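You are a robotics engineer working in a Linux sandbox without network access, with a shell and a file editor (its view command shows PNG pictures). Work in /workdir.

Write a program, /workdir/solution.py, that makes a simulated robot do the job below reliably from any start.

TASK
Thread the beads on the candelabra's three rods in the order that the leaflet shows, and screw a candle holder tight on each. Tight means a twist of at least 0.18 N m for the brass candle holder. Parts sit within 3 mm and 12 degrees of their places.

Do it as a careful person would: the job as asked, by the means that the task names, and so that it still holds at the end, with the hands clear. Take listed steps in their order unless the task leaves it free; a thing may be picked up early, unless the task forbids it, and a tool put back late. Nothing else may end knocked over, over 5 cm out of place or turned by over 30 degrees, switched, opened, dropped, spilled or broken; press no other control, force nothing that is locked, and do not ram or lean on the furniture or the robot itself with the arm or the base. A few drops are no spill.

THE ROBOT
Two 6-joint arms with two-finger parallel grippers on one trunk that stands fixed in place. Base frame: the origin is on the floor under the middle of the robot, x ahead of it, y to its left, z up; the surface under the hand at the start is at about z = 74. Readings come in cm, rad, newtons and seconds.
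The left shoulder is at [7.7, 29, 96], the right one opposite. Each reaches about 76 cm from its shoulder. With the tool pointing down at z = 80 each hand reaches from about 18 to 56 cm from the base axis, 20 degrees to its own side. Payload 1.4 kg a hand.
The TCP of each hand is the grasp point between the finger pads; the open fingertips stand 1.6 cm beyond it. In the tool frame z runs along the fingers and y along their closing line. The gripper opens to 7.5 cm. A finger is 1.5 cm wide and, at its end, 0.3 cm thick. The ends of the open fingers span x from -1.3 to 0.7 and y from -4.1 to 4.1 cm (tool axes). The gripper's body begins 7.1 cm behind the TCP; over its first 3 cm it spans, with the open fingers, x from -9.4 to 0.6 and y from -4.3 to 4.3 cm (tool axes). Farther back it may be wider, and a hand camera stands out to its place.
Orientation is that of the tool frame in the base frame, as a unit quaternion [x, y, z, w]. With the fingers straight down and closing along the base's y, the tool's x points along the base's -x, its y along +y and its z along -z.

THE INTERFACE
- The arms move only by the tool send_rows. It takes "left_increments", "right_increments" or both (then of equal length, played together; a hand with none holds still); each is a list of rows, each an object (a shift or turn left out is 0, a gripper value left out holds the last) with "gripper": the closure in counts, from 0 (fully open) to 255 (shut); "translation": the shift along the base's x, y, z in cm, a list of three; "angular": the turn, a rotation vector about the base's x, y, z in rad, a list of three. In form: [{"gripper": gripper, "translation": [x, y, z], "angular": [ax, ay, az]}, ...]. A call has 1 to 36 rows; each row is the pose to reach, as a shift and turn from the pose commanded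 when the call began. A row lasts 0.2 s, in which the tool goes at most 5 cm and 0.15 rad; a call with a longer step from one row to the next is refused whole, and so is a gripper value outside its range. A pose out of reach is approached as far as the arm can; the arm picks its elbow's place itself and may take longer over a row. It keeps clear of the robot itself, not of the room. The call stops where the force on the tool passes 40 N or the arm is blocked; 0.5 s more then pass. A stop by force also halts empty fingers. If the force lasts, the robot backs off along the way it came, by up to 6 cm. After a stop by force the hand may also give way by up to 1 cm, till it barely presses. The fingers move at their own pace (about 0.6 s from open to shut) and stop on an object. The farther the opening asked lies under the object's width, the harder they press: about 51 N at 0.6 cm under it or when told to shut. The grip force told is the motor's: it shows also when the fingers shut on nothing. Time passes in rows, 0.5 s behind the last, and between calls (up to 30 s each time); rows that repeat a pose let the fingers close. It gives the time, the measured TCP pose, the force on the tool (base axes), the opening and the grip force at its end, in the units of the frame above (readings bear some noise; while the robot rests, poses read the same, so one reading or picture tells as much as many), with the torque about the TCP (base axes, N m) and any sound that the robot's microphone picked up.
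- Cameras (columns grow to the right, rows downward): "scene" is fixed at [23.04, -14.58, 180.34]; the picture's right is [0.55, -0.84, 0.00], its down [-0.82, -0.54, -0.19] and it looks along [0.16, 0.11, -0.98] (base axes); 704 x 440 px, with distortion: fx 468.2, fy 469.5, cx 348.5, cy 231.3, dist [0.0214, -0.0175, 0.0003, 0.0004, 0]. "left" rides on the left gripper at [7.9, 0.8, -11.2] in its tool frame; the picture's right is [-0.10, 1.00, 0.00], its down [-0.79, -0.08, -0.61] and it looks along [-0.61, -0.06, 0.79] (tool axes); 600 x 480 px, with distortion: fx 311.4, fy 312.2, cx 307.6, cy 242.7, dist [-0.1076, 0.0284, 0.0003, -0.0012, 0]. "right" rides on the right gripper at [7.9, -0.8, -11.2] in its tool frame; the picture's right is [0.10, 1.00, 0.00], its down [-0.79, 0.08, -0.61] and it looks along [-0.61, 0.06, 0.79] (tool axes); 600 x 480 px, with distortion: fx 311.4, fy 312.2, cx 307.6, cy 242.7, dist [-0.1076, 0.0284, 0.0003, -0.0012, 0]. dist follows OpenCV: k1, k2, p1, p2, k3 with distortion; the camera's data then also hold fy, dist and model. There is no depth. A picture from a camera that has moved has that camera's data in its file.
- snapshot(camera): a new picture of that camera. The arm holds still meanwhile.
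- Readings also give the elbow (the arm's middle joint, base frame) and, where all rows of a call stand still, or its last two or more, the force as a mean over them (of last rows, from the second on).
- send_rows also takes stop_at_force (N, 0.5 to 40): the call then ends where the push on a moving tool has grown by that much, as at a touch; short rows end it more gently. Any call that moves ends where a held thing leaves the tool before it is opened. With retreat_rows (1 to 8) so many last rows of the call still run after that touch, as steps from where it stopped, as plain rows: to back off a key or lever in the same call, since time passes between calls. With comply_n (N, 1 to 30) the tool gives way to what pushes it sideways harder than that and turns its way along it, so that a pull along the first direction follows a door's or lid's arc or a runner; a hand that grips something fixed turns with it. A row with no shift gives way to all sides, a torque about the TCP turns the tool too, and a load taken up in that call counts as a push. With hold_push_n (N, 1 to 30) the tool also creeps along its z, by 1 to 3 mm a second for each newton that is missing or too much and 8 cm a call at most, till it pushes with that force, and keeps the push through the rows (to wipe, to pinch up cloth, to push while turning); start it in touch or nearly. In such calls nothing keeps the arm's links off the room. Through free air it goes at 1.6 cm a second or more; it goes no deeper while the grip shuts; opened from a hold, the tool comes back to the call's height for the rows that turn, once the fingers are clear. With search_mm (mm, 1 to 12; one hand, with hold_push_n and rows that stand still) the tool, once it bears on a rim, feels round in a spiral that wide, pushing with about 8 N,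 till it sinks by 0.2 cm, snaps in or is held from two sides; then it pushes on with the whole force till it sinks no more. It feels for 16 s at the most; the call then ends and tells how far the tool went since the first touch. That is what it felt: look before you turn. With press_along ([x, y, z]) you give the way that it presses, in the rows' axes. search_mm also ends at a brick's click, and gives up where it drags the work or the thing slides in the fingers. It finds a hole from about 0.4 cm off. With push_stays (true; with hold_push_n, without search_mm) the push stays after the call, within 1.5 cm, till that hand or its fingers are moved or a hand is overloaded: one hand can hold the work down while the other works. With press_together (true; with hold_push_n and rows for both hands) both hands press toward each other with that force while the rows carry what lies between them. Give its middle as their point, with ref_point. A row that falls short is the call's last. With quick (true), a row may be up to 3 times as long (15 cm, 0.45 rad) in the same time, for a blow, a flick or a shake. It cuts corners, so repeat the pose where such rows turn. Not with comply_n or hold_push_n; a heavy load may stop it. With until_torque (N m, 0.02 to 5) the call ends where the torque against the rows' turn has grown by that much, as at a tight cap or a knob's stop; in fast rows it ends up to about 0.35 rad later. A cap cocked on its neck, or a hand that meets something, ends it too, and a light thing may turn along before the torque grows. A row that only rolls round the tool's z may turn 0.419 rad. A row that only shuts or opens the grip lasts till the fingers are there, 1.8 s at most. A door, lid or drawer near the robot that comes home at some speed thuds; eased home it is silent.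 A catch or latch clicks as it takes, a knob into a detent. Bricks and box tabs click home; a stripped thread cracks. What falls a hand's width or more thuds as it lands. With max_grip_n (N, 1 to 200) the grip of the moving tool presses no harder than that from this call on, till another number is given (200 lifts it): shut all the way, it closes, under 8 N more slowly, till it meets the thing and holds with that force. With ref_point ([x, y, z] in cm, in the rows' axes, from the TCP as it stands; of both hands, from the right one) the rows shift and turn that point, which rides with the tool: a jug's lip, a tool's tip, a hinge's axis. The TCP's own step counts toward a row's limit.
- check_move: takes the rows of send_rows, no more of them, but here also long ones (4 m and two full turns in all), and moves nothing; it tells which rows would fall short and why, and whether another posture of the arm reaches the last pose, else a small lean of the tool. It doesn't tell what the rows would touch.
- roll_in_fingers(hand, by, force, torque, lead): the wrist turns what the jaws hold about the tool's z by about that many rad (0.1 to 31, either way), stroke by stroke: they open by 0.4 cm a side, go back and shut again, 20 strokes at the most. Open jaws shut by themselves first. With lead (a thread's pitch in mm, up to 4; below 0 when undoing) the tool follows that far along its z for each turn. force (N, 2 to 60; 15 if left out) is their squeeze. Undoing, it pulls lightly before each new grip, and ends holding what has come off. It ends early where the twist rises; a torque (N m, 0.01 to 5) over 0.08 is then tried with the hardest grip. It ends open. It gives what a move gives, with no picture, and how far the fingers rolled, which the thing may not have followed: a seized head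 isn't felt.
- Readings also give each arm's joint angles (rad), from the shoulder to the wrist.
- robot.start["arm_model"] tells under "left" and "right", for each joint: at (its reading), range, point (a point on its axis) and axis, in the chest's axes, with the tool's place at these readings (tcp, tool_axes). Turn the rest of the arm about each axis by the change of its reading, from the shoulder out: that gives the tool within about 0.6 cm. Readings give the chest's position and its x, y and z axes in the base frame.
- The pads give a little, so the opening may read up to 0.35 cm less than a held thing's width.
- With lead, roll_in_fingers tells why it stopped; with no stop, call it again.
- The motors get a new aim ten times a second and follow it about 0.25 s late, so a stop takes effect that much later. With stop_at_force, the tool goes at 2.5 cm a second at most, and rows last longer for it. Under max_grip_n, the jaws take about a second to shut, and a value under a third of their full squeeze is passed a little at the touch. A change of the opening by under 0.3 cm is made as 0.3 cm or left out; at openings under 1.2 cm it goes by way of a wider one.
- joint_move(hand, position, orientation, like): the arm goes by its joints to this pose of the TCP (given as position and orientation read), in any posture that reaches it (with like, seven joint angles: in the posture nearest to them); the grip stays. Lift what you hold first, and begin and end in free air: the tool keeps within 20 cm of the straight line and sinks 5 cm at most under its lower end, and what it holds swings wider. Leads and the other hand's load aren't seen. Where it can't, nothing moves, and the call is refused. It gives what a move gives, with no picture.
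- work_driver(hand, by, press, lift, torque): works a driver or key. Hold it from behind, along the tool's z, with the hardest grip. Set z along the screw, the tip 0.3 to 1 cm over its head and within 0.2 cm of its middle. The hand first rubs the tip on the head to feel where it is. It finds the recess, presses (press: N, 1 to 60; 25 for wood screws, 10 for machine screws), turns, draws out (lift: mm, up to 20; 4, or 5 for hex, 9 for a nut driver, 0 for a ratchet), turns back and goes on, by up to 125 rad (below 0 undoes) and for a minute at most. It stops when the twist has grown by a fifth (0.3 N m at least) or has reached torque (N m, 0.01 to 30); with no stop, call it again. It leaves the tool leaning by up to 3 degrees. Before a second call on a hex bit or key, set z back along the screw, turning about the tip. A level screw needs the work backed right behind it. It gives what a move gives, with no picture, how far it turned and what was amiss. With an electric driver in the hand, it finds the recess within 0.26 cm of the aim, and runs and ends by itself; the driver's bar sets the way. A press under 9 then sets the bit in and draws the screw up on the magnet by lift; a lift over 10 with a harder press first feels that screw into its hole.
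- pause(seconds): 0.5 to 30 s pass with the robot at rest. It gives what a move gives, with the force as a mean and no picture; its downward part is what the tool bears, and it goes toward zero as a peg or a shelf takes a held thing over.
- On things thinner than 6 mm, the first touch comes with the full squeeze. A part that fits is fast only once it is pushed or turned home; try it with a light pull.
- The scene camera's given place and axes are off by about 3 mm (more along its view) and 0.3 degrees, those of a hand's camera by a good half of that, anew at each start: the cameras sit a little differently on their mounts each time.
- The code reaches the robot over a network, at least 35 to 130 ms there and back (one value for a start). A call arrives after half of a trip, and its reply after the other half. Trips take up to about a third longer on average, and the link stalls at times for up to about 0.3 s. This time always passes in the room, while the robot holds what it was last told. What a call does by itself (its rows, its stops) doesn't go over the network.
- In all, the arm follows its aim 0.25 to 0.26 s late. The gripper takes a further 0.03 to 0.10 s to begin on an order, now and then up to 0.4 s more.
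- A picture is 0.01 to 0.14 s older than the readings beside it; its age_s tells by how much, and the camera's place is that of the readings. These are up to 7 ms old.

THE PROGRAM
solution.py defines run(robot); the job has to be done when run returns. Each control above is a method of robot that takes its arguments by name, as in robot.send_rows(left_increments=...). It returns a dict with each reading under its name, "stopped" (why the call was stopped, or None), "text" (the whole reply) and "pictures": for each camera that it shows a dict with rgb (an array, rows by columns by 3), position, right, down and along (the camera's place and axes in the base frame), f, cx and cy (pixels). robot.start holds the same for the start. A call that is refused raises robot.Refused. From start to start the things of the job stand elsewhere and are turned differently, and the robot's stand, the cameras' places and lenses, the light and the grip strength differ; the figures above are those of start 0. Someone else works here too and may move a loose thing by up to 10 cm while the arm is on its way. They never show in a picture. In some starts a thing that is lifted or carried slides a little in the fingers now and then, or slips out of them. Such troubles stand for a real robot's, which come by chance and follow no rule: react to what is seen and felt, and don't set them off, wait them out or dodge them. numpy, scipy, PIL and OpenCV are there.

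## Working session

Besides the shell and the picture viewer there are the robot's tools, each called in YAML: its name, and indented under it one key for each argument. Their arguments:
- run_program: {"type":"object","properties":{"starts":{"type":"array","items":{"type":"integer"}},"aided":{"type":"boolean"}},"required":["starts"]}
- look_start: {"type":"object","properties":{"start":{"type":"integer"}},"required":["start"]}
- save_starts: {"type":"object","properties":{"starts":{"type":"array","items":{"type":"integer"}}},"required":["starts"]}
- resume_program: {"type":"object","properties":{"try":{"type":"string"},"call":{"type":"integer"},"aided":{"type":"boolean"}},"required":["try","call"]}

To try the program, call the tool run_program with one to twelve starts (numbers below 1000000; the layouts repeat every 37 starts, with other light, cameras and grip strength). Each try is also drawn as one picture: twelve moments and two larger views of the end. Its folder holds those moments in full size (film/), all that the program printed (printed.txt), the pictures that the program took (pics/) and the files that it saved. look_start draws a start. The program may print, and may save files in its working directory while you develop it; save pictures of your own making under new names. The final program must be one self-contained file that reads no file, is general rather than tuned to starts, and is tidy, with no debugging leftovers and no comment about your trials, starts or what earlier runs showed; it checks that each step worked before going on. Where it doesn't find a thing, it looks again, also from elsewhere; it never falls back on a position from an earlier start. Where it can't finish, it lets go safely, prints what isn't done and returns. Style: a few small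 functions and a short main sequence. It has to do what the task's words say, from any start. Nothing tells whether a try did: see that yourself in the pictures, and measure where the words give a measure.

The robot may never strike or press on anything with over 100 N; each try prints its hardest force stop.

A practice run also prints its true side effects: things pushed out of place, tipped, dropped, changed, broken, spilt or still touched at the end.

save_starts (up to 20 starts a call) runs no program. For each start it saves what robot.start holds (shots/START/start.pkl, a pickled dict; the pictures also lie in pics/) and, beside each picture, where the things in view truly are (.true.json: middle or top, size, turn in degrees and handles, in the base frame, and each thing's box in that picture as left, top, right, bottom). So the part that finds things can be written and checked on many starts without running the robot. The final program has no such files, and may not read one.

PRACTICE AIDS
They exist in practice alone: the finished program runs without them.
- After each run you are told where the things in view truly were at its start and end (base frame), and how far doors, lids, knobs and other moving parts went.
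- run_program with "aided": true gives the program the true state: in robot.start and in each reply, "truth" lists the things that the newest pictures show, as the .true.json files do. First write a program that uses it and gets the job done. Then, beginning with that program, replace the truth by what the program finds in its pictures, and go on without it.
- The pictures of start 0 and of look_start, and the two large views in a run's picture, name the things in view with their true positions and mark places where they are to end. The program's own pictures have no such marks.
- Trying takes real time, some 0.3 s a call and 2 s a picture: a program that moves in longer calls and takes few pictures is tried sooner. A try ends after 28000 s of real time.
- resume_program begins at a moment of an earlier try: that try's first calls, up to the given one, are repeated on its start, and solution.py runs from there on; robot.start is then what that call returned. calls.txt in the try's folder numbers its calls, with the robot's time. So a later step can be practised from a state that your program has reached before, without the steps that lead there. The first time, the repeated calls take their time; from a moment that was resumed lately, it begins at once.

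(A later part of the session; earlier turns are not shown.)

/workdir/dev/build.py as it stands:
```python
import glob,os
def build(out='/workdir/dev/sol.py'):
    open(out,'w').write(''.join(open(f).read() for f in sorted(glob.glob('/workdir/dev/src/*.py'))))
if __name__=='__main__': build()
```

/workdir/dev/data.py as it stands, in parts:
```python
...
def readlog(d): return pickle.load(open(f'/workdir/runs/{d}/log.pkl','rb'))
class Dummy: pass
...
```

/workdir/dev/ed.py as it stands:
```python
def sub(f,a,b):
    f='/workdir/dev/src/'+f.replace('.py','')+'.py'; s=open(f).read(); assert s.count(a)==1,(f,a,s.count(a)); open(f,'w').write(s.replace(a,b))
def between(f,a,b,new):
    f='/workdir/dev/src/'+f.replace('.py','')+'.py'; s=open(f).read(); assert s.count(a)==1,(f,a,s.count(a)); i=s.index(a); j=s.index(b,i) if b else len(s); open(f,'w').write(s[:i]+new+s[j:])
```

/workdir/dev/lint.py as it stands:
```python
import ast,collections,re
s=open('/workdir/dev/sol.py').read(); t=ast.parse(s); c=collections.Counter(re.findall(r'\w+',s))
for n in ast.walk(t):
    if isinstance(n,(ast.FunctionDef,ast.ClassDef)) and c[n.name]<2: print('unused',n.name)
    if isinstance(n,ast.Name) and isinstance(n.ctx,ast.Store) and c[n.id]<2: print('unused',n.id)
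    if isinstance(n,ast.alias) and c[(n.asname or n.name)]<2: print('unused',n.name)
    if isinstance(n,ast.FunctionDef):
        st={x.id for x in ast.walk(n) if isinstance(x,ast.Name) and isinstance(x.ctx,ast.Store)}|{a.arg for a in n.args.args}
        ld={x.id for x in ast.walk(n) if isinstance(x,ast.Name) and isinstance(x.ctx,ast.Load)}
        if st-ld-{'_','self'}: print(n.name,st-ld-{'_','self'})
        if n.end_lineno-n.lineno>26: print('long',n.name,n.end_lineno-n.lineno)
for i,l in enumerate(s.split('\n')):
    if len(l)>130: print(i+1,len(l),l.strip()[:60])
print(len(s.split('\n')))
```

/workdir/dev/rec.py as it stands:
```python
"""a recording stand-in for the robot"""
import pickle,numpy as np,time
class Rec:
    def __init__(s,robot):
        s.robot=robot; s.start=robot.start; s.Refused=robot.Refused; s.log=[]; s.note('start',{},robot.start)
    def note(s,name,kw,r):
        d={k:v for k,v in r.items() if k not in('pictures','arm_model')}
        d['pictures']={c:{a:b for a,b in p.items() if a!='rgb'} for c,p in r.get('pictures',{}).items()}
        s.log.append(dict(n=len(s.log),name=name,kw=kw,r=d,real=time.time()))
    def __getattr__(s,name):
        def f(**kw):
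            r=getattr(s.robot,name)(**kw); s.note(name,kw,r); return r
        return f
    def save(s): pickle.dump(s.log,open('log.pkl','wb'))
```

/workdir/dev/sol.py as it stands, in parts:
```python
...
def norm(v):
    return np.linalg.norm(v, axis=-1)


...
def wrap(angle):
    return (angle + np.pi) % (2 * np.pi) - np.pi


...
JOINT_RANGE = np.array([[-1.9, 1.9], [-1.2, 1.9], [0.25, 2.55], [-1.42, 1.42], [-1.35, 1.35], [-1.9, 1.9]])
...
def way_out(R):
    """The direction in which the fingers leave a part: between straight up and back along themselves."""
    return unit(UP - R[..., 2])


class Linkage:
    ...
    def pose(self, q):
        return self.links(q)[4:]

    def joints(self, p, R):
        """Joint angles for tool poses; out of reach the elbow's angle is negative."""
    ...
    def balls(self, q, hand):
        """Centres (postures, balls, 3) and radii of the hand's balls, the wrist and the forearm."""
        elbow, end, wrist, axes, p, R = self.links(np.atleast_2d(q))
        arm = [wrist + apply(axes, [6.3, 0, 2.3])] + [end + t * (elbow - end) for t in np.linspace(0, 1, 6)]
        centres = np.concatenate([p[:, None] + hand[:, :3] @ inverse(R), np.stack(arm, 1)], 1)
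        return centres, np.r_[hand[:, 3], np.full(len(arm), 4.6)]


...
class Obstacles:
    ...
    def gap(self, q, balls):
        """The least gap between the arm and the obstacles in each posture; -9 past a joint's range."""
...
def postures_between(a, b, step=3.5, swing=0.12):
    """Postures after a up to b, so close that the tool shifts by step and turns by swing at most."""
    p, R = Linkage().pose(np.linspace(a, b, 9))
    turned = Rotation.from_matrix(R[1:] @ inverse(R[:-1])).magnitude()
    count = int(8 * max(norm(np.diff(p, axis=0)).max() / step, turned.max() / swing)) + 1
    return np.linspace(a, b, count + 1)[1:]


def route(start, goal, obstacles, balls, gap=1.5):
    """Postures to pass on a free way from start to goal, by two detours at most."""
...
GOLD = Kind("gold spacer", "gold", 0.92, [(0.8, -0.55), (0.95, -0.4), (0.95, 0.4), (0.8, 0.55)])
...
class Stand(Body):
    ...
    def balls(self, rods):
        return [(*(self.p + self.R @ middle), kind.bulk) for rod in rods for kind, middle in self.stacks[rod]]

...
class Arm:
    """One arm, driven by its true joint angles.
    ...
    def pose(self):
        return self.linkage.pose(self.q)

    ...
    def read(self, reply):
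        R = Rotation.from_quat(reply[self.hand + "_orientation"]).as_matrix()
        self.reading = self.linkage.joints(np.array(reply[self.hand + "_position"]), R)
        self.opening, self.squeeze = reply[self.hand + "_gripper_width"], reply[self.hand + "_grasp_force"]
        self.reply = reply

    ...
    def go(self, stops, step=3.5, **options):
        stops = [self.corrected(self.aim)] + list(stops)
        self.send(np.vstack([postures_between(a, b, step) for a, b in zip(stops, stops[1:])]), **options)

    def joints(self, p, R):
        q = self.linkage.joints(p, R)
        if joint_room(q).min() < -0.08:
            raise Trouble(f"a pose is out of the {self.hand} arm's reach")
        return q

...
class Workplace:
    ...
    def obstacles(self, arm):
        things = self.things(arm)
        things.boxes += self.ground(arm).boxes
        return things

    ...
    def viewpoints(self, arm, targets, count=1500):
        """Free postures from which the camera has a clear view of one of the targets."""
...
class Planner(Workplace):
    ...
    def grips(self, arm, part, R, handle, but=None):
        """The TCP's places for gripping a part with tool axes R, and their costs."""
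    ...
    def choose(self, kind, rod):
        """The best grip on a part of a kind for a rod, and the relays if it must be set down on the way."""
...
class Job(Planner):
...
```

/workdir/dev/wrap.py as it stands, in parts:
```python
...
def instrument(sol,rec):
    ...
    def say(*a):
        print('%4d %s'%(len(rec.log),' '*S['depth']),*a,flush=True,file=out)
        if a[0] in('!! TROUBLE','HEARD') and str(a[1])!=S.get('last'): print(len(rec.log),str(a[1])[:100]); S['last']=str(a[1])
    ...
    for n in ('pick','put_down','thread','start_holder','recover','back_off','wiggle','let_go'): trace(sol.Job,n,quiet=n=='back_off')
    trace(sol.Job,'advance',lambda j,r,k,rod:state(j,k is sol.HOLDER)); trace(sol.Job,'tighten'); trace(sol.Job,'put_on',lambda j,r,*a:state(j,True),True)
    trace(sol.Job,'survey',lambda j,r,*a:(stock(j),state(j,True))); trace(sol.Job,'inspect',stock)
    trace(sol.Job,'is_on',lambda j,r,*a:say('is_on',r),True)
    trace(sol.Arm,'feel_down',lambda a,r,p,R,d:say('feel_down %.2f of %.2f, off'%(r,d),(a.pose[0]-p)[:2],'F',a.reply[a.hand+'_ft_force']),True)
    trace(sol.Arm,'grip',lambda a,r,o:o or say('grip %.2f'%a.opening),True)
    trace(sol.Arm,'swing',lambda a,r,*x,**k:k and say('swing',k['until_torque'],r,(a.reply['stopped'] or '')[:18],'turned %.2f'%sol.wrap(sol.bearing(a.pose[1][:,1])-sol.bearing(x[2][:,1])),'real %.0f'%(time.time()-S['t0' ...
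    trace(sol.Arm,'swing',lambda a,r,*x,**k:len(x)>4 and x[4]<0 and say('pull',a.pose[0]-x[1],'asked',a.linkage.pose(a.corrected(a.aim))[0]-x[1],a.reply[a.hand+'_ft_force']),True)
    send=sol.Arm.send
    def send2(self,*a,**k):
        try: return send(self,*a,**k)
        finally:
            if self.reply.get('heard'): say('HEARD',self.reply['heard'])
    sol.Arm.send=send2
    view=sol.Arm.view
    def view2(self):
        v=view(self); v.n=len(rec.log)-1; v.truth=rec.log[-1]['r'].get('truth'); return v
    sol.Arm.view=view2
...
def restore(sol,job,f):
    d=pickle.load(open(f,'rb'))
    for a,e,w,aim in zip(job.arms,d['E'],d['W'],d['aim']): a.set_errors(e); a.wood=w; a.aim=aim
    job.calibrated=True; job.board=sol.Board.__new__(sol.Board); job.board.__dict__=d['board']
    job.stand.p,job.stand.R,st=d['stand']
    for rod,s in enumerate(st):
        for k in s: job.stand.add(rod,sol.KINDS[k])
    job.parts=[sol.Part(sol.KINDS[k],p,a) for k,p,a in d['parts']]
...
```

```bash
cd /workdir/dev && cat > e40.py <<'E'
from ed import sub,between
sub('f_world','''        balls = arm.balls(max(arm.opening, opening or 0))
        arm.go(route(arm.q, q, self.obstacles(arm), balls, 2.5), opening=opening)
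''','''        arm.go(route(arm.q, q, self.obstacles(arm), arm.balls(opening)), opening=opening)
''')
sub('a_core','''def route(start, goal, obstacles, balls, gap=1.5):
    """Postures to pass on a free way from start to goal, by two detours at most."""''','''def route(start, goal, obstacles, balls, gap=2.5):
    """Postures to pass on a free way from start to goal, by two detours at most. Near tight ends the gap may be less."""''')
sub('a_core','''        near_ends = (end_gaps - 0.4 + 0.15 * cdist(obstacles.linkage.pose(way)[0], ends)).min(1)
        return (obstacles.gap(way, balls) >= np.minimum(gap, near_ends)).all()
''','''        away = cdist(obstacles.linkage.pose(way)[0], ends)
        near_ends = np.clip(0.9, end_gaps - 0.4 + 0.15 * away, end_gaps - 0.4 + 0.35 * away).min(1)
        return (obstacles.gap(way, balls) >= np.minimum(gap, near_ends)).all()
''')
E
python3 e40.py && python3 build.py && grep -n "route(" sol.py && cat > t49.py <<'E'
from data import *
import wrap as W,time
for run in ('035_start18','035_start92','035_start166','035_start203'):
    L=readlog(run); r=Dummy(); r.start=L[0]['r']; job=Job(r)
    W.restore(sol,job,f'/workdir/runs/{run}/state_0068.pkl')
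    (c,arm,part,R,h),rel=job.choose(GOLD,0); p=job.grips(arm,part,R,0)[0]; g=arm.joints(p+5*way_out(R),R); o=job.obstacles(arm); b=arm.balls(2.7)
    out=[]
    for s in job.viewpoints(arm,[x.p for x in job.parts])[:12]:
        t=time.time()
        try:
            st=[s]+route(s,g,o,b); way=np.vstack([postures_between(a,c,.5,.03) for a,c in zip(st,st[1:])]); d=norm(arm.linkage.pose(way)[0]-arm.linkage.pose(g)[0])
            out.append('%d:%.1f(%.0fs)'%(len(st)-1,o.gap(way,b)[d>2.5].min(),time.time()-t))
        except Trouble: out.append('none')
    print(run,'%.2f'%o.gap([g],b)[0],*out)
E
python3 t49.py; python3 - <<'E'
s=open('/workdir/dev/wrap.py').read()
s=s.replace("    send=sol.Arm.send\n","""    route=sol.route
    def route2(a,b,o,balls):
        e=o.gap([np.clip(a,*sol.JOINT_RANGE.T),b],balls)
        if e.min()<1: say('tight route',e)
        return route(a,b,o,balls)
    sol.route=route2
    send=sol.Arm.send
""",1)
open('/workdir/dev/wrap.py','w').write(s)
E
```

```text
203:def route(start, goal, obstacles, balls, gap=2.5):
1032:        arm.go(route(arm.q, q, self.obstacles(arm), arm.balls(opening)), opening=opening)
035_start18 0.35 1:3.1(0s) 2:1.9(0s) 1:2.8(0s) 1:3.0(0s) 1:2.6(0s) 2:1.6(0s) 2:1.8(0s) 1:3.0(0s) 2:1.9(0s) 2:1.7(0s) 2:1.7(0s) 1:2.7(0s)
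035_start92 0.69 2:1.6(0s) 1:1.8(0s) 3:1.3(0s) 2:2.0(0s) 1:2.5(0s) 1:3.1(0s) 2:1.4(0s) 1:2.8(0s) 1:3.1(0s) 2:1.7(0s) 2:1.7(0s) 2:1.6(0s)
035_start166 0.51 1:1.7(0s) 1:2.6(0s) 1:3.3(0s) 1:3.0(0s) 1:2.1(0s) 2:1.2(0s) 1:3.0(0s) 3:1.7(0s) 1:2.4(0s) 1:1.6(0s) 2:1.7(0s) 1:1.2(0s)
035_start203 1.54 2:2.5(0s) 1:2.5(0s) 1:1.9(0s) 2:2.5(0s) 1:2.6(0s) 1:2.5(0s) 2:2.0(0s) 1:2.8(0s) 1:3.5(0s) 3:2.4(0s) 2:2.4(0s) 3:2.1(0s)
```

```bash
cd /workdir && cat > solution.py <<'E'
import sys
sys.path.insert(0,'/workdir/dev')
import wrap
def run(robot): wrap.go(robot,None,True)
E
cd dev && cp sol.py sol_036.py && python3 lint.py; diff sol_033.py sol_036.py
```

```text
long route 31
long calibrate 32
unused run
1621
75a76
> FOLDING = np.array([0, -FOREARM, UPPER_ARM + FOREARM, -UPPER_ARM, 0, 0]) / (UPPER_ARM + FOREARM)  # only shortens the arm
202,203c203,204
< def route(start, goal, obstacles, balls, gap=1.5):
<     """Postures to pass on a free way from start to goal, by two detours at most."""
---
> def route(start, goal, obstacles, balls, gap=2.5):
>     """Postures to pass on a free way from start to goal, by two detours at most. Near tight ends the gap may be less."""
209c210,211
<         near_ends = (end_gaps - 0.4 + 0.15 * cdist(obstacles.linkage.pose(way)[0], ends)).min(1)
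---
>         away = cdist(obstacles.linkage.pose(way)[0], ends)
>         near_ends = np.clip(0.9, end_gaps - 0.4 + 0.15 * away, end_gaps - 0.4 + 0.35 * away).min(1)
638a641,642
>     hemmed_in = False
> 
650a655,659
>     @property
>     def opening(self):
>         """How wide the fingers open to get round the part."""
>         return self.kind.width + (0.8 if self.hemmed_in else 1.6)
> 
871c880
<         """The true joint angles at a reading. Near full stretch the joints make only a part of the tilt and shift."""
---
>         """The true joint angles at a reading. Near full stretch the elbow makes only a part of the shift."""
876c885
<         return q + change / np.maximum(abs(change).max(-1, keepdims=True) / 0.14, 1)
---
>         return q + change - (change[..., 2:3] - np.clip(change[..., 2:3], -0.14, 0.14)) * FOLDING
1023,1024c1032
<         balls = arm.balls(max(arm.opening, opening or 0))
<         arm.go(route(arm.q, q, self.obstacles(arm), balls, 2.5), opening=opening)
---
>         arm.go(route(arm.q, q, self.obstacles(arm), arm.balls(opening)), opening=opening)
1185c1193
<         balls = hand_balls(arm.hand, part.kind.width + 1.6)
---
>         balls = hand_balls(arm.hand, part.opening)
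1196a1205
>         holds += 3 * part.hemmed_in * (PAD[:, 2] > 1.1)  # the fingers may be held up short, so aim deeper
1234,1235c1243,1249
<     def choices(self, parts, onward, relays=None):
<         """The cheapest grip for each part, arm and handle: (cost, arm, part, tool axes, handle).
---
>     def urgency(self, part):
>         """Parts beside the candelabra go before its stacks grow, most of all those that leave the fingers little room."""
>         part.hemmed_in, handle = False, CUP * (part.kind is HOLDER)
>         if self.stand.outside(part.p) > 4:
>             return 0
>         part.hemmed_in = min(self.grips(arm, part, GRID, handle)[1].min() for arm in self.arms) > 10
>         return 27 if part.hemmed_in else 3
1237,1239c1251,1253
<         Parts beside the candelabra are favoured, since its growing stacks will get in their way.
<         """
<         for part, arm in itertools.product(parts, self.arms):
---
>     def choices(self, parts, onward, relays=None):
>         """The cheapest grip for each part, arm and handle: (cost, arm, part, tool axes, handle)."""
>         for (part, urgency), arm in itertools.product(zip(parts, map(self.urgency, parts)), self.arms):
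1249c1263
<                 yield costs.min() - 3 * (self.stand.outside(part.p) < 4), arm, part, GRID[cheapest(costs)], handle
---
>                 yield costs.min() - urgency, arm, part, GRID[cheapest(costs)], handle
1314c1328
<         self.travel(arm, arm.joints(p + 5 * way_out(R), R), part.kind.width + 1.6)
---
>         self.travel(arm, arm.joints(p + 5 * way_out(R), R), part.opening)
```

run_program:
  starts: [18,98,99,100,101,102,103,104,106,107,109,240]
  aided: true

```text
start 18: the program ran to its end; ended at 1160 s after 1090 calls; force stops 0; side effects: none; picture: runs/036_start18/film.png
truly, at the start (base frame, cm): candelabra base middle [61.1, -6.3, 83.5], turned -101.0 degrees; gold spacer bead middle [69.8, 3.4, 75.6], turned 20.0 degrees; large teal bead middle [51.9, -29.7, 76.6], turned 57.0 degrees; pink faceted bead middle [42.1, -20.6, 76.0], turned -33.0 degrees; large cream pearl middle [54.3, 31.9, 75.1], turned 115.0 degrees; purple barrel bead middle [47.0, -31.2, 76.4], turned 168.0 degrees; gold spacer bead middle [44.5, 5.8, 75.6], turned -79.0 degrees; purple barrel bead middle [60.1, -35.4, 76.4], turned 127.0 degrees; large cream pearl middle [52.7, 21.7, 76.1], turned -160.0 degrees; large teal bead middle [40.5, -31.6, 76.6], turned 81.0 degrees; large cream pearl middle [65.5, 11.1, 76.1], turned -125.0 degrees; pink faceted bead middle [68.1, -34.6, 74.9], turned -12.0 degrees; gold spacer bead middle [52.6, -37.3, 75.6], turned 84.0 degrees; gold spacer bead middle [47.9, -22.0, 75.6], turned 48.0 degrees; large teal bead middle [57.6, 17.2, 76.6], turned -146.0 degrees; pink faceted bead middle [62.5, 31.0, 74.9], turned -37.0 degrees
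truly, at the end (base frame, cm): candelabra base middle [61.1, -6.2, 83.5], turned -100.0 degrees; gold spacer bead middle [62.5, 1.5, 77.8], turned 28.0 degrees; large teal bead middle [59.7, -13.8, 79.9], turned 75.0 degrees; pink faceted bead middle [62.5, 1.5, 82.3], turned -11.0 degrees; large cream pearl middle [59.7, -13.8, 84.2], turned -23.0 degrees; purple barrel bead middle [59.7, -13.8, 86.6], turned -179.0 degrees; gold spacer bead middle [61.1, -6.2, 77.8], turned -102.0 degrees; purple barrel bead middle [61.1, -6.2, 79.7], turned 153.0 degrees; large cream pearl middle [62.5, 1.5, 84.2], turned 177.0 degrees; large teal bead middle [61.1, -6.1, 84.5], turned 46.0 degrees; large cream pearl middle [61.1, -6.2, 87.1], turned -141.0 degrees; pink faceted bead middle [59.6, -13.8, 82.3], turned 5.0 degrees; gold spacer bead middle [59.7, -13.8, 77.8], turned 106.0 degrees; gold spacer bead middle [61.0, -6.2, 90.5], turned 55.0 degrees; large teal bead middle [62.5, 1.5, 79.9], turned -170.0 degrees; pink faceted bead middle [61.1, -6.2, 89.0], turned -3.0 degrees
144 thud
210 the left arm stopped: stopped in row 5 (left hand): the held thing left the tool; the commanded pose
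757 found no pearl that can be taken
stacks [6, 8, 6] real 2643 cpu 67

start 98: the program ran to its end; ended at 1167 s after 983 calls; force stops 0; side effects: none; picture: runs/036_start98/film.png
truly, at the start (base frame, cm): candelabra base middle [40.0, 12.6, 83.5], turned -81.0 degrees; gold spacer bead middle [38.5, 31.3, 75.6], turned 143.0 degrees; large teal bead middle [49.6, -11.2, 76.6], turned 109.0 degrees; pink faceted bead middle [37.8, -14.9, 76.0], turned 171.0 degrees; large cream pearl middle [40.5, 40.8, 76.1], turned 105.0 degrees; purple barrel bead middle [55.0, -9.5, 75.3], turned 70.0 degrees; gold spacer bead middle [21.4, 33.0, 75.6], turned 169.0 degrees; purple barrel bead middle [46.7, -17.7, 76.4], turned 15.0 degrees; large cream pearl middle [30.4, 41.1, 76.2], turned -64.0 degrees; large teal bead middle [29.1, -20.0, 76.6], turned 30.0 degrees; large cream pearl middle [47.6, 37.8, 75.1], turned -109.0 degrees; pink faceted bead middle [31.7, -8.6, 76.0], turned -118.0 degrees; gold spacer bead middle [54.5, -5.5, 74.9], turned -161.0 degrees; gold spacer bead middle [32.7, -14.1, 75.6], turned 120.0 degrees; large teal bead middle [28.9, 32.8, 76.6], turned 10.0 degrees; pink faceted bead middle [23.1, 40.7, 76.0], turned 91.0 degrees
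truly, at the end (base frame, cm): candelabra base middle [39.9, 12.7, 83.5], turned -81.0 degrees; gold spacer bead middle [38.8, 20.4, 77.8], turned 136.0 degrees; large teal bead middle [41.0, 5.0, 79.9], turned 131.0 degrees; pink faceted bead middle [41.1, 5.0, 82.3], turned -171.0 degrees; large cream pearl middle [38.8, 20.3, 84.2], turned 99.0 degrees; purple barrel bead middle [41.1, 5.0, 86.6], turned 99.0 degrees; gold spacer bead middle [41.1, 4.9, 77.8], turned -11.0 degrees; purple barrel bead middle [39.9, 12.6, 79.7], turned 58.0 degrees; large cream pearl middle [41.1, 5.0, 84.2], turned -145.0 degrees; large teal bead middle [39.9, 12.7, 84.5], turned 107.0 degrees; large cream pearl middle [40.0, 12.6, 87.1], turned -147.0 degrees; pink faceted bead middle [38.8, 20.4, 82.3], turned -66.0 degrees; gold spacer bead middle [40.0, 12.6, 90.5], turned -64.0 degrees; gold spacer bead middle [39.9, 12.7, 77.8], turned 158.0 degrees; large teal bead middle [38.8, 20.4, 79.9], turned -37.0 degrees; pink faceted bead middle [40.0, 12.6, 89.0], turned -15.0 degrees
734 the left arm stopped: stopped in row 8 (left hand): the held thing left the tool; the commanded pose
900 the fingers did not get round a candle holder
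stacks [6, 8, 6] real 2637 cpu 108

start 99: the program ran to its end; ended at 950 s after 902 calls; force stops 0; side effects: none; picture: runs/036_start99/film.png
truly, at the start (base frame, cm): candelabra base middle [45.4, 8.4, 83.5], turned 100.0 degrees; gold spacer bead middle [51.1, 25.4, 75.6], turned -6.0 degrees; large teal bead middle [37.1, -23.1, 76.6], turned -167.0 degrees; pink faceted bead middle [34.3, -28.8, 76.0], turned 73.0 degrees; large cream pearl middle [47.3, 31.5, 76.1], turned 123.0 degrees; purple barrel bead middle [40.6, -30.0, 76.4], turned 168.0 degrees; gold spacer bead middle [25.9, 3.8, 74.9], turned -78.0 degrees; purple barrel bead middle [59.9, -22.5, 76.4], turned -26.0 degrees; large cream pearl middle [32.4, 41.0, 75.1], turned 49.0 degrees; large teal bead middle [45.3, -28.4, 76.6], turned -73.0 degrees; large cream pearl middle [47.0, 25.0, 76.1], turned -78.0 degrees; pink faceted bead middle [54.3, -18.1, 76.0], turned -146.0 degrees; gold spacer bead middle [33.7, -18.8, 75.6], turned 7.0 degrees; gold spacer bead middle [30.3, -24.2, 74.5], turned -80.0 degrees; large teal bead middle [31.5, 10.5, 76.6], turned 115.0 degrees; pink faceted bead middle [42.1, 37.7, 74.9], turned -50.0 degrees
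truly, at the end (base frame, cm): candelabra base middle [45.4, 8.5, 83.5], turned 100.0 degrees; gold spacer bead middle [44.1, 16.1, 77.8], turned -14.0 degrees; large teal bead middle [45.5, 8.5, 84.5], turned -96.0 degrees; pink faceted bead middle [45.5, 8.4, 89.0], turned -166.0 degrees; large cream pearl middle [45.4, 8.5, 82.0], turned 102.0 degrees; purple barrel bead middle [46.8, 0.8, 86.6], turned -156.0 degrees; gold spacer bead middle [45.5, 8.5, 90.5], turned -65.0 degrees; purple barrel bead middle [44.1, 16.2, 86.6], turned 12.0 degrees; large cream pearl middle [45.5, 8.5, 87.1], turned -23.0 degrees; large teal bead middle [46.9, 0.8, 79.9], turned -43.0 degrees; large cream pearl middle [44.1, 16.2, 84.2], turned -77.0 degrees; pink faceted bead middle [46.9, 0.8, 82.3], turned -131.0 degrees; gold spacer bead middle [45.4, 8.5, 77.8], turned 67.0 degrees; gold spacer bead middle [46.9, 0.8, 77.8], turned -5.0 degrees; large teal bead middle [44.1, 16.2, 79.9], turned 151.0 degrees; pink faceted bead middle [44.1, 16.2, 82.3], turned -5.0 degrees
stacks [6, 8, 6] real 2348 cpu 72

start 100: the program ran to its end; ended at 873 s after 874 calls; force stops 0; side effects: none; picture: runs/036_start100/film.png
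truly, at the start (base frame, cm): candelabra base middle [52.6, -2.8, 83.5], turned -87.0 degrees; gold spacer bead middle [60.8, 18.2, 75.6], turned 138.0 degrees; large teal bead middle [44.5, -22.2, 76.6], turned 6.0 degrees; pink faceted bead middle [39.8, -24.6, 76.0], turned -66.0 degrees; large cream pearl middle [45.1, 23.1, 76.2], turned -118.0 degrees; purple barrel bead middle [33.3, -25.0, 75.3], turned 163.0 degrees; gold spacer bead middle [30.1, 10.3, 74.5], turned 147.0 degrees; purple barrel bead middle [50.1, -20.6, 76.4], turned -175.0 degrees; large cream pearl middle [60.5, 34.1, 75.1], turned 24.0 degrees; large teal bead middle [58.1, -26.3, 76.6], turned 85.0 degrees; large cream pearl middle [34.9, 18.4, 76.2], turned -84.0 degrees; pink faceted bead middle [39.8, -30.9, 76.0], turned 131.0 degrees; gold spacer bead middle [63.0, -30.9, 75.6], turned -61.0 degrees; gold spacer bead middle [52.2, -30.7, 75.6], turned -143.0 degrees; large teal bead middle [50.3, 14.1, 76.6], turned -87.0 degrees; pink faceted bead middle [38.2, 25.5, 76.0], turned 125.0 degrees
truly, at the end (base frame, cm): candelabra base middle [52.5, -2.8, 83.5], turned -87.0 degrees; gold spacer bead middle [52.1, 5.0, 77.8], turned 122.0 degrees; large teal bead middle [52.5, -2.7, 84.5], turned 15.0 degrees; pink faceted bead middle [52.8, -10.6, 82.3], turned -48.0 degrees; large cream pearl middle [52.1, 5.0, 84.2], turned -117.0 degrees; purple barrel bead middle [52.8, -10.5, 86.6], turned 165.0 degrees; gold spacer bead middle [52.5, -2.8, 90.5], turned 123.0 degrees; purple barrel bead middle [52.1, 5.1, 86.6], turned -159.0 degrees; large cream pearl middle [52.4, -2.7, 87.1], turned -66.0 degrees; large teal bead middle [52.8, -10.6, 79.9], turned 102.0 degrees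; large cream pearl middle [52.4, -2.7, 82.0], turned -122.0 degrees; pink faceted bead middle [52.5, -2.7, 89.0], turned -160.0 degrees; gold spacer bead middle [52.8, -10.5, 77.8], turned -37.0 degrees; gold spacer bead middle [52.4, -2.7, 77.8], turned -163.0 degrees; large teal bead middle [52.1, 5.0, 79.9], turned -88.0 degrees; pink faceted bead middle [52.1, 5.0, 82.3], turned 86.0 degrees
stacks [6, 8, 6] real 2092 cpu 55

start 101: the program ran to its end; ended at 1080 s after 942 calls; force stops 0; side effects: none; picture: runs/036_start101/film.png
truly, at the start (base frame, cm): candelabra base middle [43.3, 3.7, 83.5], turned -82.0 degrees; gold spacer bead middle [52.1, -0.8, 75.6], turned -49.0 degrees; large teal bead middle [31.1, -19.1, 76.6], turned 43.0 degrees; pink faceted bead middle [35.6, -26.7, 76.0], turned -177.0 degrees; large cream pearl middle [25.5, 25.4, 76.2], turned -11.0 degrees; purple barrel bead middle [48.1, -12.9, 76.4], turned 163.0 degrees; gold spacer bead middle [26.2, 20.2, 75.6], turned 144.0 degrees; purple barrel bead middle [50.8, -18.0, 76.4], turned -166.0 degrees; large cream pearl middle [31.1, 39.7, 75.2], turned -26.0 degrees; large teal bead middle [36.3, -14.5, 76.6], turned -139.0 degrees; large cream pearl middle [20.0, 16.6, 75.2], turned 82.0 degrees; pink faceted bead middle [42.0, -14.7, 76.0], turned 86.0 degrees; gold spacer bead middle [50.2, -21.8, 75.6], turned -74.0 degrees; gold spacer bead middle [46.0, -25.1, 75.6], turned 40.0 degrees; large teal bead middle [36.9, 22.7, 76.6], turned 96.0 degrees; pink faceted bead middle [49.7, 37.7, 75.3], turned 171.0 degrees
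truly, at the end (base frame, cm): candelabra base middle [43.3, 3.7, 83.5], turned -82.0 degrees; gold spacer bead middle [42.3, 11.4, 77.8], turned -65.0 degrees; large teal bead middle [44.3, -4.1, 79.9], turned -14.0 degrees; pink faceted bead middle [44.3, -4.0, 82.3], turned -160.0 degrees; large cream pearl middle [43.3, 3.7, 82.0], turned -130.0 degrees; purple barrel bead middle [43.3, 3.7, 79.7], turned -180.0 degrees; gold spacer bead middle [43.3, 3.6, 90.5], turned 114.0 degrees; purple barrel bead middle [44.3, -4.0, 86.6], turned -145.0 degrees; large cream pearl middle [44.3, -4.0, 84.2], turned -1.0 degrees; large teal bead middle [43.3, 3.7, 84.5], turned -117.0 degrees; large cream pearl middle [43.3, 3.6, 87.1], turned 19.0 degrees; pink faceted bead middle [42.3, 11.4, 82.3], turned 111.0 degrees; gold spacer bead middle [44.3, -4.0, 77.8], turned -127.0 degrees; gold spacer bead middle [43.3, 3.6, 77.8], turned 69.0 degrees; large teal bead middle [42.3, 11.4, 79.9], turned 86.0 degrees; pink faceted bead middle [43.3, 3.7, 89.0], turned 147.0 degrees
217 a teal bead is not where it was seen
stacks [6, 8, 6] real 2375 cpu 108

start 102: the program ran to its end; ended at 1157 s after 1030 calls; force stops 0; side effects: none; picture: runs/036_start102/film.png
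truly, at the start (base frame, cm): candelabra base middle [53.8, 4.5, 83.5], turned -92.0 degrees; gold spacer bead middle [59.5, 19.2, 75.6], turned 110.0 degrees; large teal bead middle [65.8, -24.7, 75.5], turned 72.0 degrees; pink faceted bead middle [52.3, -10.1, 76.0], turned -31.0 degrees; large cream pearl middle [43.0, 44.7, 75.1], turned -4.0 degrees; purple barrel bead middle [63.6, -19.5, 76.4], turned 51.0 degrees; gold spacer bead middle [34.5, -4.8, 75.0], turned 48.0 degrees; purple barrel bead middle [52.0, -24.1, 76.4], turned 104.0 degrees; large cream pearl middle [63.0, 46.2, 75.1], turned 153.0 degrees; large teal bead middle [46.1, -22.3, 76.6], turned -91.0 degrees; large cream pearl middle [36.1, 28.3, 76.2], turned -116.0 degrees; pink faceted bead middle [37.9, -19.2, 76.0], turned -71.0 degrees; gold spacer bead middle [51.2, -16.3, 75.6], turned -109.0 degrees; gold spacer bead middle [38.1, -9.8, 75.6], turned -51.0 degrees; large teal bead middle [41.9, 28.2, 76.6], turned 157.0 degrees; pink faceted bead middle [52.2, 45.4, 74.9], turned -40.0 degrees
truly, at the end (base frame, cm): candelabra base middle [53.8, 4.3, 83.5], turned -92.0 degrees; gold spacer bead middle [54.1, 12.1, 77.8], turned 110.0 degrees; large teal bead middle [53.8, 4.3, 84.5], turned 88.0 degrees; pink faceted bead middle [54.0, 12.2, 82.3], turned -62.0 degrees; large cream pearl middle [53.8, 4.3, 87.1], turned -124.0 degrees; purple barrel bead middle [53.5, -3.4, 86.6], turned 74.0 degrees; gold spacer bead middle [53.8, 4.3, 90.5], turned 87.0 degrees; purple barrel bead middle [54.0, 12.1, 86.6], turned 101.0 degrees; large cream pearl middle [53.8, 4.3, 82.0], turned 144.0 degrees; large teal bead middle [53.5, -3.4, 79.9], turned -73.0 degrees; large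 cream pearl middle [53.6, -3.4, 84.2], turned 165.0 degrees; pink faceted bead middle [53.5, -3.5, 82.3], turned -25.0 degrees; gold spacer bead middle [53.5, -3.4, 77.8], turned -94.0 degrees; gold spacer bead middle [53.8, 4.3, 77.8], turned -21.0 degrees; large teal bead middle [54.0, 12.1, 79.9], turned 143.0 degrees; pink faceted bead middle [53.8, 4.3, 89.0], turned -25.0 degrees
922 the left arm stopped: stopped in row 4 (left hand): the held thing left the tool; the commanded pose
stacks [6, 8, 6] real 2624 cpu 88

start 103: the program ran to its end; ended at 1004 s after 977 calls; force stops 0; side effects: none; picture: runs/036_start103/film.png
truly, at the start (base frame, cm): candelabra base middle [48.7, -4.6, 83.5], turned -101.0 degrees; gold spacer bead middle [59.9, 3.4, 75.6], turned -37.0 degrees; large teal bead middle [61.5, -38.7, 75.6], turned -141.0 degrees; pink faceted bead middle [38.5, -21.6, 76.0], turned 139.0 degrees; large cream pearl middle [44.6, 30.0, 76.2], turned 78.0 degrees; purple barrel bead middle [46.2, -36.6, 76.4], turned 162.0 degrees; gold spacer bead middle [52.1, 16.7, 75.6], turned -129.0 degrees; purple barrel bead middle [30.5, -20.3, 76.4], turned 88.0 degrees; large cream pearl middle [52.8, 34.5, 75.1], turned 40.0 degrees; large teal bead middle [24.8, -20.2, 75.5], turned -168.0 degrees; large cream pearl middle [40.1, 20.6, 76.2], turned -108.0 degrees; pink faceted bead middle [33.9, -31.5, 76.0], turned -16.0 degrees; gold spacer bead middle [52.6, -30.3, 75.6], turned 110.0 degrees; gold spacer bead middle [56.8, -31.6, 74.5], turned 141.0 degrees; large teal bead middle [46.0, 14.2, 76.6], turned 121.0 degrees; pink faceted bead middle [58.7, 32.1, 74.9], turned 172.0 degrees
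truly, at the end (base frame, cm): candelabra base middle [48.7, -4.6, 83.5], turned -101.0 degrees; gold spacer bead middle [48.8, -4.6, 90.5], turned -30.0 degrees; large teal bead middle [48.7, -4.6, 84.5], turned -116.0 degrees; pink faceted bead middle [47.3, -12.2, 82.3], turned 134.0 degrees; large cream pearl middle [48.8, -4.6, 82.0], turned 35.0 degrees; purple barrel bead middle [48.7, -4.6, 79.7], turned -161.0 degrees; gold spacer bead middle [50.3, 3.0, 77.8], turned -144.0 degrees; purple barrel bead middle [47.3, -12.3, 86.6], turned 81.0 degrees; large cream pearl middle [50.2, 3.1, 84.2], turned 3.0 degrees; large teal bead middle [47.3, -12.2, 79.9], turned 118.0 degrees; large cream pearl middle [47.3, -12.2, 84.2], turned -129.0 degrees; pink faceted bead middle [48.8, -4.5, 89.0], turned 74.0 degrees; gold spacer bead middle [48.8, -4.6, 77.8], turned 139.0 degrees; gold spacer bead middle [47.3, -12.2, 77.8], turned 149.0 degrees; large teal bead middle [50.2, 3.1, 79.9], turned 119.0 degrees; pink faceted bead middle [50.2, 3.0, 82.3], turned -173.0 degrees
stacks [6, 8, 6] real 2419 cpu 82

start 104: the program ran to its end; ended at 826 s after 834 calls; force stops 0; side effects: none; picture: runs/036_start104/film.png
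truly, at the start (base frame, cm): candelabra base middle [50.6, 5.5, 83.5], turned -84.0 degrees; gold spacer bead middle [57.5, 11.2, 75.6], turned 101.0 degrees; large teal bead middle [35.3, -22.7, 76.6], turned -43.0 degrees; pink faceted bead middle [44.7, -11.9, 76.0], turned 14.0 degrees; large cream pearl middle [36.6, 37.2, 76.1], turned -84.0 degrees; purple barrel bead middle [62.7, -19.7, 76.4], turned 31.0 degrees; gold spacer bead middle [34.1, 21.4, 75.6], turned -131.0 degrees; purple barrel bead middle [61.9, -11.7, 76.4], turned -119.0 degrees; large cream pearl middle [48.5, 37.7, 76.1], turned 1.0 degrees; large teal bead middle [37.0, -14.1, 76.6], turned -121.0 degrees; large cream pearl middle [53.3, 29.4, 76.1], turned -84.0 degrees; pink faceted bead middle [42.3, -27.5, 76.0], turned -115.0 degrees; gold spacer bead middle [57.9, -15.4, 75.6], turned 153.0 degrees; gold spacer bead middle [51.6, -14.6, 75.6], turned -30.0 degrees; large teal bead middle [46.6, 23.7, 76.6], turned 155.0 degrees; pink faceted bead middle [32.5, 29.9, 76.0], turned -83.0 degrees
truly, at the end (base frame, cm): candelabra base middle [50.6, 5.4, 83.5], turned -84.0 degrees; gold spacer bead middle [49.8, 13.1, 77.8], turned 79.0 degrees; large teal bead middle [50.6, 5.4, 84.5], turned 16.0 degrees; pink faceted bead middle [49.9, 13.1, 82.3], turned 44.0 degrees; large cream pearl middle [50.6, 5.4, 87.1], turned -92.0 degrees; purple barrel bead middle [49.8, 13.1, 86.6], turned 55.0 degrees; gold spacer bead middle [50.6, 5.4, 77.8], turned -94.0 degrees; purple barrel bead middle [51.3, -2.4, 86.6], turned -99.0 degrees; large cream pearl middle [50.6, 5.4, 82.0], turned -38.0 degrees; large teal bead middle [51.4, -2.4, 79.9], turned -156.0 degrees; large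 cream pearl middle [49.8, 13.1, 84.2], turned -106.0 degrees; pink faceted bead middle [51.3, -2.3, 82.3], turned -93.0 degrees; gold spacer bead middle [50.6, 5.4, 90.5], turned 175.0 degrees; gold spacer bead middle [51.4, -2.4, 77.8], turned -18.0 degrees; large teal bead middle [49.9, 13.2, 79.9], turned 149.0 degrees; pink faceted bead middle [50.6, 5.4, 89.0], turned -45.0 degrees
230 a teal bead is not where it was seen
stacks [6, 8, 6] real 2047 cpu 52

start 106: the program ran to its end; ended at 830 s after 818 calls; force stops 0; side effects: none; picture: runs/036_start106/film.png
truly, at the start (base frame, cm): candelabra base middle [45.5, 0.8, 83.5], turned -92.0 degrees; gold spacer bead middle [49.8, 20.6, 75.6], turned 74.0 degrees; large teal bead middle [43.4, -16.2, 76.6], turned -92.0 degrees; pink faceted bead middle [48.5, -26.4, 76.0], turned 99.0 degrees; large cream pearl middle [27.9, 25.5, 76.1], turned -100.0 degrees; purple barrel bead middle [29.5, -21.9, 76.4], turned 102.0 degrees; gold spacer bead middle [31.0, 14.8, 75.6], turned -71.0 degrees; purple barrel bead middle [50.7, -20.3, 76.4], turned 153.0 degrees; large cream pearl middle [47.3, 26.2, 76.1], turned -19.0 degrees; large teal bead middle [37.1, -16.5, 76.6], turned -52.0 degrees; large cream pearl middle [37.9, -5.3, 76.1], turned 69.0 degrees; pink faceted bead middle [26.8, -28.8, 76.0], turned 171.0 degrees; gold spacer bead middle [35.4, -28.7, 75.6], turned 112.0 degrees; gold spacer bead middle [36.9, -25.1, 75.6], turned -13.0 degrees; large teal bead middle [43.1, 17.0, 76.6], turned -131.0 degrees; pink faceted bead middle [56.1, 26.4, 76.0], turned 162.0 degrees
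truly, at the end (base frame, cm): candelabra base middle [45.4, 0.8, 83.5], turned -92.0 degrees; gold spacer bead middle [45.8, 8.6, 77.8], turned 66.0 degrees; large teal bead middle [45.1, -7.1, 79.9], turned -93.0 degrees; pink faceted bead middle [45.1, -7.0, 82.3], turned 113.0 degrees; large cream pearl middle [45.5, 0.8, 87.1], turned 159.0 degrees; purple barrel bead middle [45.1, -7.0, 86.6], turned 53.0 degrees; gold spacer bead middle [45.5, 0.8, 77.8], turned -129.0 degrees; purple barrel bead middle [45.5, 0.8, 79.7], turned 176.0 degrees; large cream pearl middle [45.4, 0.8, 82.0], turned 14.0 degrees; large teal bead middle [45.4, 0.8, 84.5], turned -33.0 degrees; large cream pearl middle [45.8, 8.6, 84.2], turned 119.0 degrees; pink faceted bead middle [45.4, 0.8, 89.0], turned 127.0 degrees; gold spacer bead middle [45.4, 0.8, 90.5], turned 98.0 degrees; gold spacer bead middle [45.2, -7.0, 77.8], turned -43.0 degrees; large teal bead middle [45.7, 8.5, 79.9], turned -122.0 degrees; pink faceted bead middle [45.8, 8.6, 82.3], turned 106.0 degrees
stacks [6, 8, 6] real 1963 cpu 57

start 107: the program ran to its end; ended at 992 s after 951 calls; force stops 0; side effects: none; picture: runs/036_start107/film.png
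truly, at the start (base frame, cm): candelabra base middle [41.7, 7.2, 83.5], turned -76.0 degrees; gold spacer bead middle [51.5, 5.2, 75.6], turned 145.0 degrees; large teal bead middle [53.9, -21.2, 76.6], turned 81.0 degrees; pink faceted bead middle [32.8, -12.7, 76.0], turned -86.0 degrees; large cream pearl middle [35.1, 46.3, 75.1], turned -11.0 degrees; purple barrel bead middle [28.6, -16.1, 76.4], turned 63.0 degrees; gold spacer bead middle [33.5, -0.9, 75.6], turned 168.0 degrees; purple barrel bead middle [59.9, -17.4, 75.3], turned 124.0 degrees; large cream pearl middle [32.3, 39.7, 76.2], turned 38.0 degrees; large teal bead middle [44.6, -10.3, 76.6], turned -161.0 degrees; large cream pearl middle [19.3, 24.4, 76.2], turned 91.0 degrees; pink faceted bead middle [35.9, -26.9, 76.0], turned 85.0 degrees; gold spacer bead middle [33.0, -22.4, 75.6], turned -84.0 degrees; gold spacer bead middle [38.8, -14.0, 75.6], turned -85.0 degrees; large teal bead middle [24.1, 23.9, 76.6], turned 106.0 degrees; pink faceted bead middle [20.9, 37.8, 76.0], turned -52.0 degrees
truly, at the end (base frame, cm): candelabra base middle [41.7, 7.3, 83.5], turned -76.0 degrees; gold spacer bead middle [41.7, 7.3, 77.8], turned 165.0 degrees; large teal bead middle [43.6, -0.3, 79.9], turned 103.0 degrees; pink faceted bead middle [39.7, 14.9, 82.3], turned -34.0 degrees; large cream pearl middle [39.8, 14.9, 84.2], turned -49.0 degrees; purple barrel bead middle [41.7, 7.3, 79.7], turned 138.0 degrees; gold spacer bead middle [39.8, 14.8, 77.8], turned -154.0 degrees; purple barrel bead middle [43.6, -0.2, 86.6], turned 146.0 degrees; large cream pearl middle [41.7, 7.3, 82.0], turned -16.0 degrees; large teal bead middle [39.8, 14.9, 79.9], turned -129.0 degrees; large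 cream pearl middle [41.7, 7.3, 87.1], turned -46.0 degrees; pink faceted bead middle [43.6, -0.3, 82.3], turned 105.0 degrees; gold spacer bead middle [41.7, 7.3, 90.5], turned -28.0 degrees; gold spacer bead middle [43.6, -0.3, 77.8], turned -78.0 degrees; large teal bead middle [41.7, 7.3, 84.5], turned 51.0 degrees; pink faceted bead middle [41.7, 7.3, 89.0], turned -5.0 degrees
stacks [6, 8, 6] real 2392 cpu 89

start 109: the program ran to its end; ended at 899 s after 857 calls; force stops 0; side effects: none; picture: runs/036_start109/film.png
truly, at the start (base frame, cm): candelabra base middle [48.1, -14.8, 83.5], turned -96.0 degrees; gold spacer bead middle [59.6, 5.6, 75.6], turned -42.0 degrees; large teal bead middle [43.8, -37.2, 76.6], turned 19.0 degrees; pink faceted bead middle [55.7, -47.7, 75.2], turned -106.0 degrees; large cream pearl middle [35.9, 19.6, 76.1], turned -17.0 degrees; purple barrel bead middle [34.1, -36.4, 76.4], turned -79.0 degrees; gold spacer bead middle [49.2, 8.8, 75.6], turned -96.0 degrees; purple barrel bead middle [49.3, -34.9, 76.4], turned 16.0 degrees; large cream pearl middle [33.9, 13.5, 76.2], turned 117.0 degrees; large teal bead middle [39.5, -31.3, 76.6], turned 81.0 degrees; large cream pearl middle [30.5, -7.4, 76.2], turned 172.0 degrees; pink faceted bead middle [55.2, -39.5, 76.0], turned 73.0 degrees; gold spacer bead middle [50.0, -40.4, 75.6], turned -161.0 degrees; gold spacer bead middle [45.7, -41.9, 75.6], turned -15.0 degrees; large teal bead middle [48.5, 2.3, 76.6], turned -96.0 degrees; pink faceted bead middle [62.7, 21.9, 74.9], turned 137.0 degrees
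truly, at the end (base frame, cm): candelabra base middle [48.2, -14.8, 83.5], turned -96.0 degrees; gold spacer bead middle [48.2, -14.7, 90.5], turned -38.0 degrees; large teal bead middle [49.1, -7.0, 79.9], turned 32.0 degrees; pink faceted bead middle [48.2, -14.7, 89.0], turned -106.0 degrees; large cream pearl middle [48.2, -14.8, 87.1], turned -69.0 degrees; purple barrel bead middle [47.3, -22.5, 86.6], turned -67.0 degrees; gold spacer bead middle [47.3, -22.5, 77.8], turned -135.0 degrees; purple barrel bead middle [48.2, -14.7, 79.7], turned 40.0 degrees; large cream pearl middle [49.1, -7.0, 84.2], turned 62.0 degrees; large teal bead middle [47.3, -22.5, 79.9], turned 83.0 degrees; large cream pearl middle [48.2, -14.8, 82.0], turned 149.0 degrees; pink faceted bead middle [49.0, -7.0, 82.3], turned 88.0 degrees; gold spacer bead middle [49.0, -7.0, 77.8], turned -139.0 degrees; gold spacer bead middle [48.2, -14.7, 77.8], turned 53.0 degrees; large teal bead middle [48.1, -14.8, 84.5], turned -119.0 degrees; pink faceted bead middle [47.4, -22.5, 82.3], turned 122.0 degrees
138 thud
stacks [6, 8, 6] real 2178 cpu 70

start 240: the program ran to its end; ended at 967 s after 951 calls; force stops 0; side effects: none; picture: runs/036_start240/film.png
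truly, at the start (base frame, cm): candelabra base middle [61.1, -6.3, 83.5], turned -101.0 degrees; gold spacer bead middle [69.8, 3.4, 75.6], turned 20.0 degrees; large teal bead middle [51.9, -29.7, 76.6], turned 57.0 degrees; pink faceted bead middle [42.1, -20.6, 76.0], turned -33.0 degrees; large cream pearl middle [54.3, 31.9, 75.1], turned 115.0 degrees; purple barrel bead middle [47.0, -31.2, 76.4], turned 168.0 degrees; gold spacer bead middle [44.5, 5.8, 75.6], turned -79.0 degrees; purple barrel bead middle [60.1, -35.4, 76.4], turned 127.0 degrees; large cream pearl middle [52.7, 21.7, 76.1], turned -160.0 degrees; large teal bead middle [40.5, -31.6, 76.6], turned 81.0 degrees; large cream pearl middle [65.5, 11.1, 76.1], turned -125.0 degrees; pink faceted bead middle [68.1, -34.6, 74.9], turned -12.0 degrees; gold spacer bead middle [52.6, -37.3, 75.6], turned 84.0 degrees; gold spacer bead middle [47.9, -22.0, 75.6], turned 48.0 degrees; large teal bead middle [57.6, 17.2, 76.6], turned -146.0 degrees; pink faceted bead middle [62.5, 31.0, 74.9], turned -37.0 degrees
truly, at the end (base frame, cm): candelabra base middle [61.2, -6.3, 83.5], turned -101.0 degrees; gold spacer bead middle [62.8, 1.4, 77.8], turned 30.0 degrees; large teal bead middle [59.7, -13.9, 79.9], turned 72.0 degrees; pink faceted bead middle [62.7, 1.3, 82.3], turned -11.0 degrees; large cream pearl middle [61.2, -6.3, 87.1], turned 153.0 degrees; purple barrel bead middle [59.7, -14.0, 86.6], turned -179.0 degrees; gold spacer bead middle [61.2, -6.3, 77.8], turned -102.0 degrees; purple barrel bead middle [61.2, -6.3, 79.7], turned 128.0 degrees; large cream pearl middle [62.7, 1.4, 84.2], turned 175.0 degrees; large teal bead middle [61.2, -6.3, 84.5], turned 48.0 degrees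; large cream pearl middle [59.7, -14.0, 84.2], turned -156.0 degrees; pink faceted bead middle [59.7, -13.9, 82.3], turned 12.0 degrees; gold spacer bead middle [59.7, -13.9, 77.8], turned 106.0 degrees; gold spacer bead middle [61.2, -6.3, 90.5], turned 64.0 degrees; large teal bead middle [62.8, 1.3, 79.9], turned -159.0 degrees; pink faceted bead middle [61.2, -6.3, 89.0], turned 2.0 degrees
stacks [6, 8, 6] real 2398 cpu 49
```

```bash
cd /workdir && cp dev/sol_036.py solution.py; cd runs; grep -H "tight route" 036_*/trace.txt | sed 's/036_start//; s/\/trace.txt: */:/; s/  */ /g' | tr '\n' ';'; echo; grep -v -E " fit |feel_down|grip |is_on|done t" 036_start18/trace.txt | awk '($1>=195 && $1<=290) || ($1>=745 && $1<=835) || $1<=68' | cut -c1-150; grep -A4 -E "pick l gold@\[(69|70)" 036_start{18,240}/trace.txt | cut -c1-110; grep -B6 -A8 "did not get round" 036_start98/trace.txt | cut -c1-120
```

```text
107:849 tight route [3.6 0.62];107:856 tight route [0.22 2.81];107:872 tight route [5.11 0.79];107:886 tight route [0.69 3.4 ];98:901 tight route [0.75 3.41];99:170 tight route [0.97 5.04];
   1  survey
  68  stock [3, 4, 3, 3, 4, 3] stand [61.  -6.5 77.1] -11.2 pear@[65.51 11.05 76.3 ]/37
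  68   advance gold 0
  68    pick l gold@[69.86  3.36 75.65]/0 h-37/l52 0
 209    thread l 0 h-29/l52
 210     HEARD thud
 210     !! TROUBLE the left arm stopped: stopped in row 5 (left hand): the held thing left the tool; the commanded pose is now the measured one
 210   recover teal 0
 217    survey
 267    stock [3, 4, 3, 3, 1, 3] stand [61.  -6.  77.1] -11.2 pear@[65.65 11.14 76.3 ]/37
 267   advance teal 0
 267    pick l teal@[58.44 10.98 76.6 ]/0 h14/l47 0
 279    thread l 0 h-7/l47
 748   advance pear 1
 748    inspect pear@[65.65 11.14 76.3 ]/37
 757    stock [0, 0, 1, 1, 1, 4] stand [61.26 -6.14 77.01] -9.2 cand@[51.6  -5.08 77.24]/45
 757   advance pear 1
 757    !! TROUBLE found no pearl that can be taken
 757   recover pear 1
 757    survey
 807    stock [0, 1, 0, 1, 1, 3] stand [61.  -6.  77.1] -9.9
 807   advance pear 1
 807    pick l pear@[65.57 11.08 76.17]/0 h-14/l52 0
 818    thread l 1 h-29/l52
036_start18/trace.txt:  68    pick l gold@[69.86  3.36 75.65]/0 h-37/l52 0
036_start18/trace.txt-  70     fit gold 0.83  [70.07  3.36 75.58] moved [ 0.21  0.   -0.07] turn 0.0
036_start18/trace.txt-  72     fit gold 0.67 [0.67 0.67] [69.98  3.54 75.54] moved [-0.08  0.18 -0.04] turn 0.
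036_start18/trace.txt-  76     fit gold 0.58 [0.58 0.63] [69.89  3.32 75.55] moved [-0.09 -0.22  0.01] turn 0.
036_start18/trace.txt-  80     grip 1.76
--
036_start240/trace.txt:  68    pick l gold@[69.79  3.45 75.65]/0 h-37/l52 0
036_start240/trace.txt-  71     fit gold 0.85  [69.94  3.19 75.55] moved [ 0.15 -0.26 -0.1 ] turn 0.0
036_start240/trace.txt-  73     fit gold 0.81  [69.84  3.2  75.55] moved [-0.11  0.02 -0.  ] turn 0.0
036_start240/trace.txt-  77     fit gold 0.84  [69.77  3.21 75.58] moved [-0.06  0.01  0.03] turn 0.0
036_start240/trace.txt-  81     grip 1.75
 889   done t=1026 real=2217 stand [40.25 12.58 77.1 ] 8.4
 889   advance cand 1
 889    pick l cand@[31.29  7.19 77.13]/52 h-135/l27 1.00
 891     fit cand 0.84  [31.32  7.34 77.13] moved [0.03 0.15 0.01] turn 1.4
 893     fit cand 0.54 [0.54 0.53] [31.3   7.19 77.15] moved [-0.02 -0.15  0.02] turn 0.8
 897     fit cand 0.77 [0.77 0.77] [31.26  7.05 77.09] moved [-0.04 -0.14 -0.06] turn 5.9
 900     !! TROUBLE the fingers did not get round a candle holder
 900   recover cand 1
 901    inspect cand@[31.26  7.05 77.09]/48
 901     tight route [0.75 3.41]
 909    stock [0, 0, 0, 0, 0, 1] stand [40.25 12.58 77.1 ] 8.4 cand@[31.22  7.19 77.08]/59
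 909   advance cand 1
 909    pick l cand@[31.22  7.19 77.08]/59 h22/l22 1.00
 911     fit cand 0.73 [0.73 0.75] [31.27  7.11 77.06] moved [ 0.05 -0.08 -0.03] turn 4.7
 913     fit cand 0.70 [0.7  0.67] [31.25  7.18 77.14] moved [-0.02  0.07  0.08] turn 1.0
```

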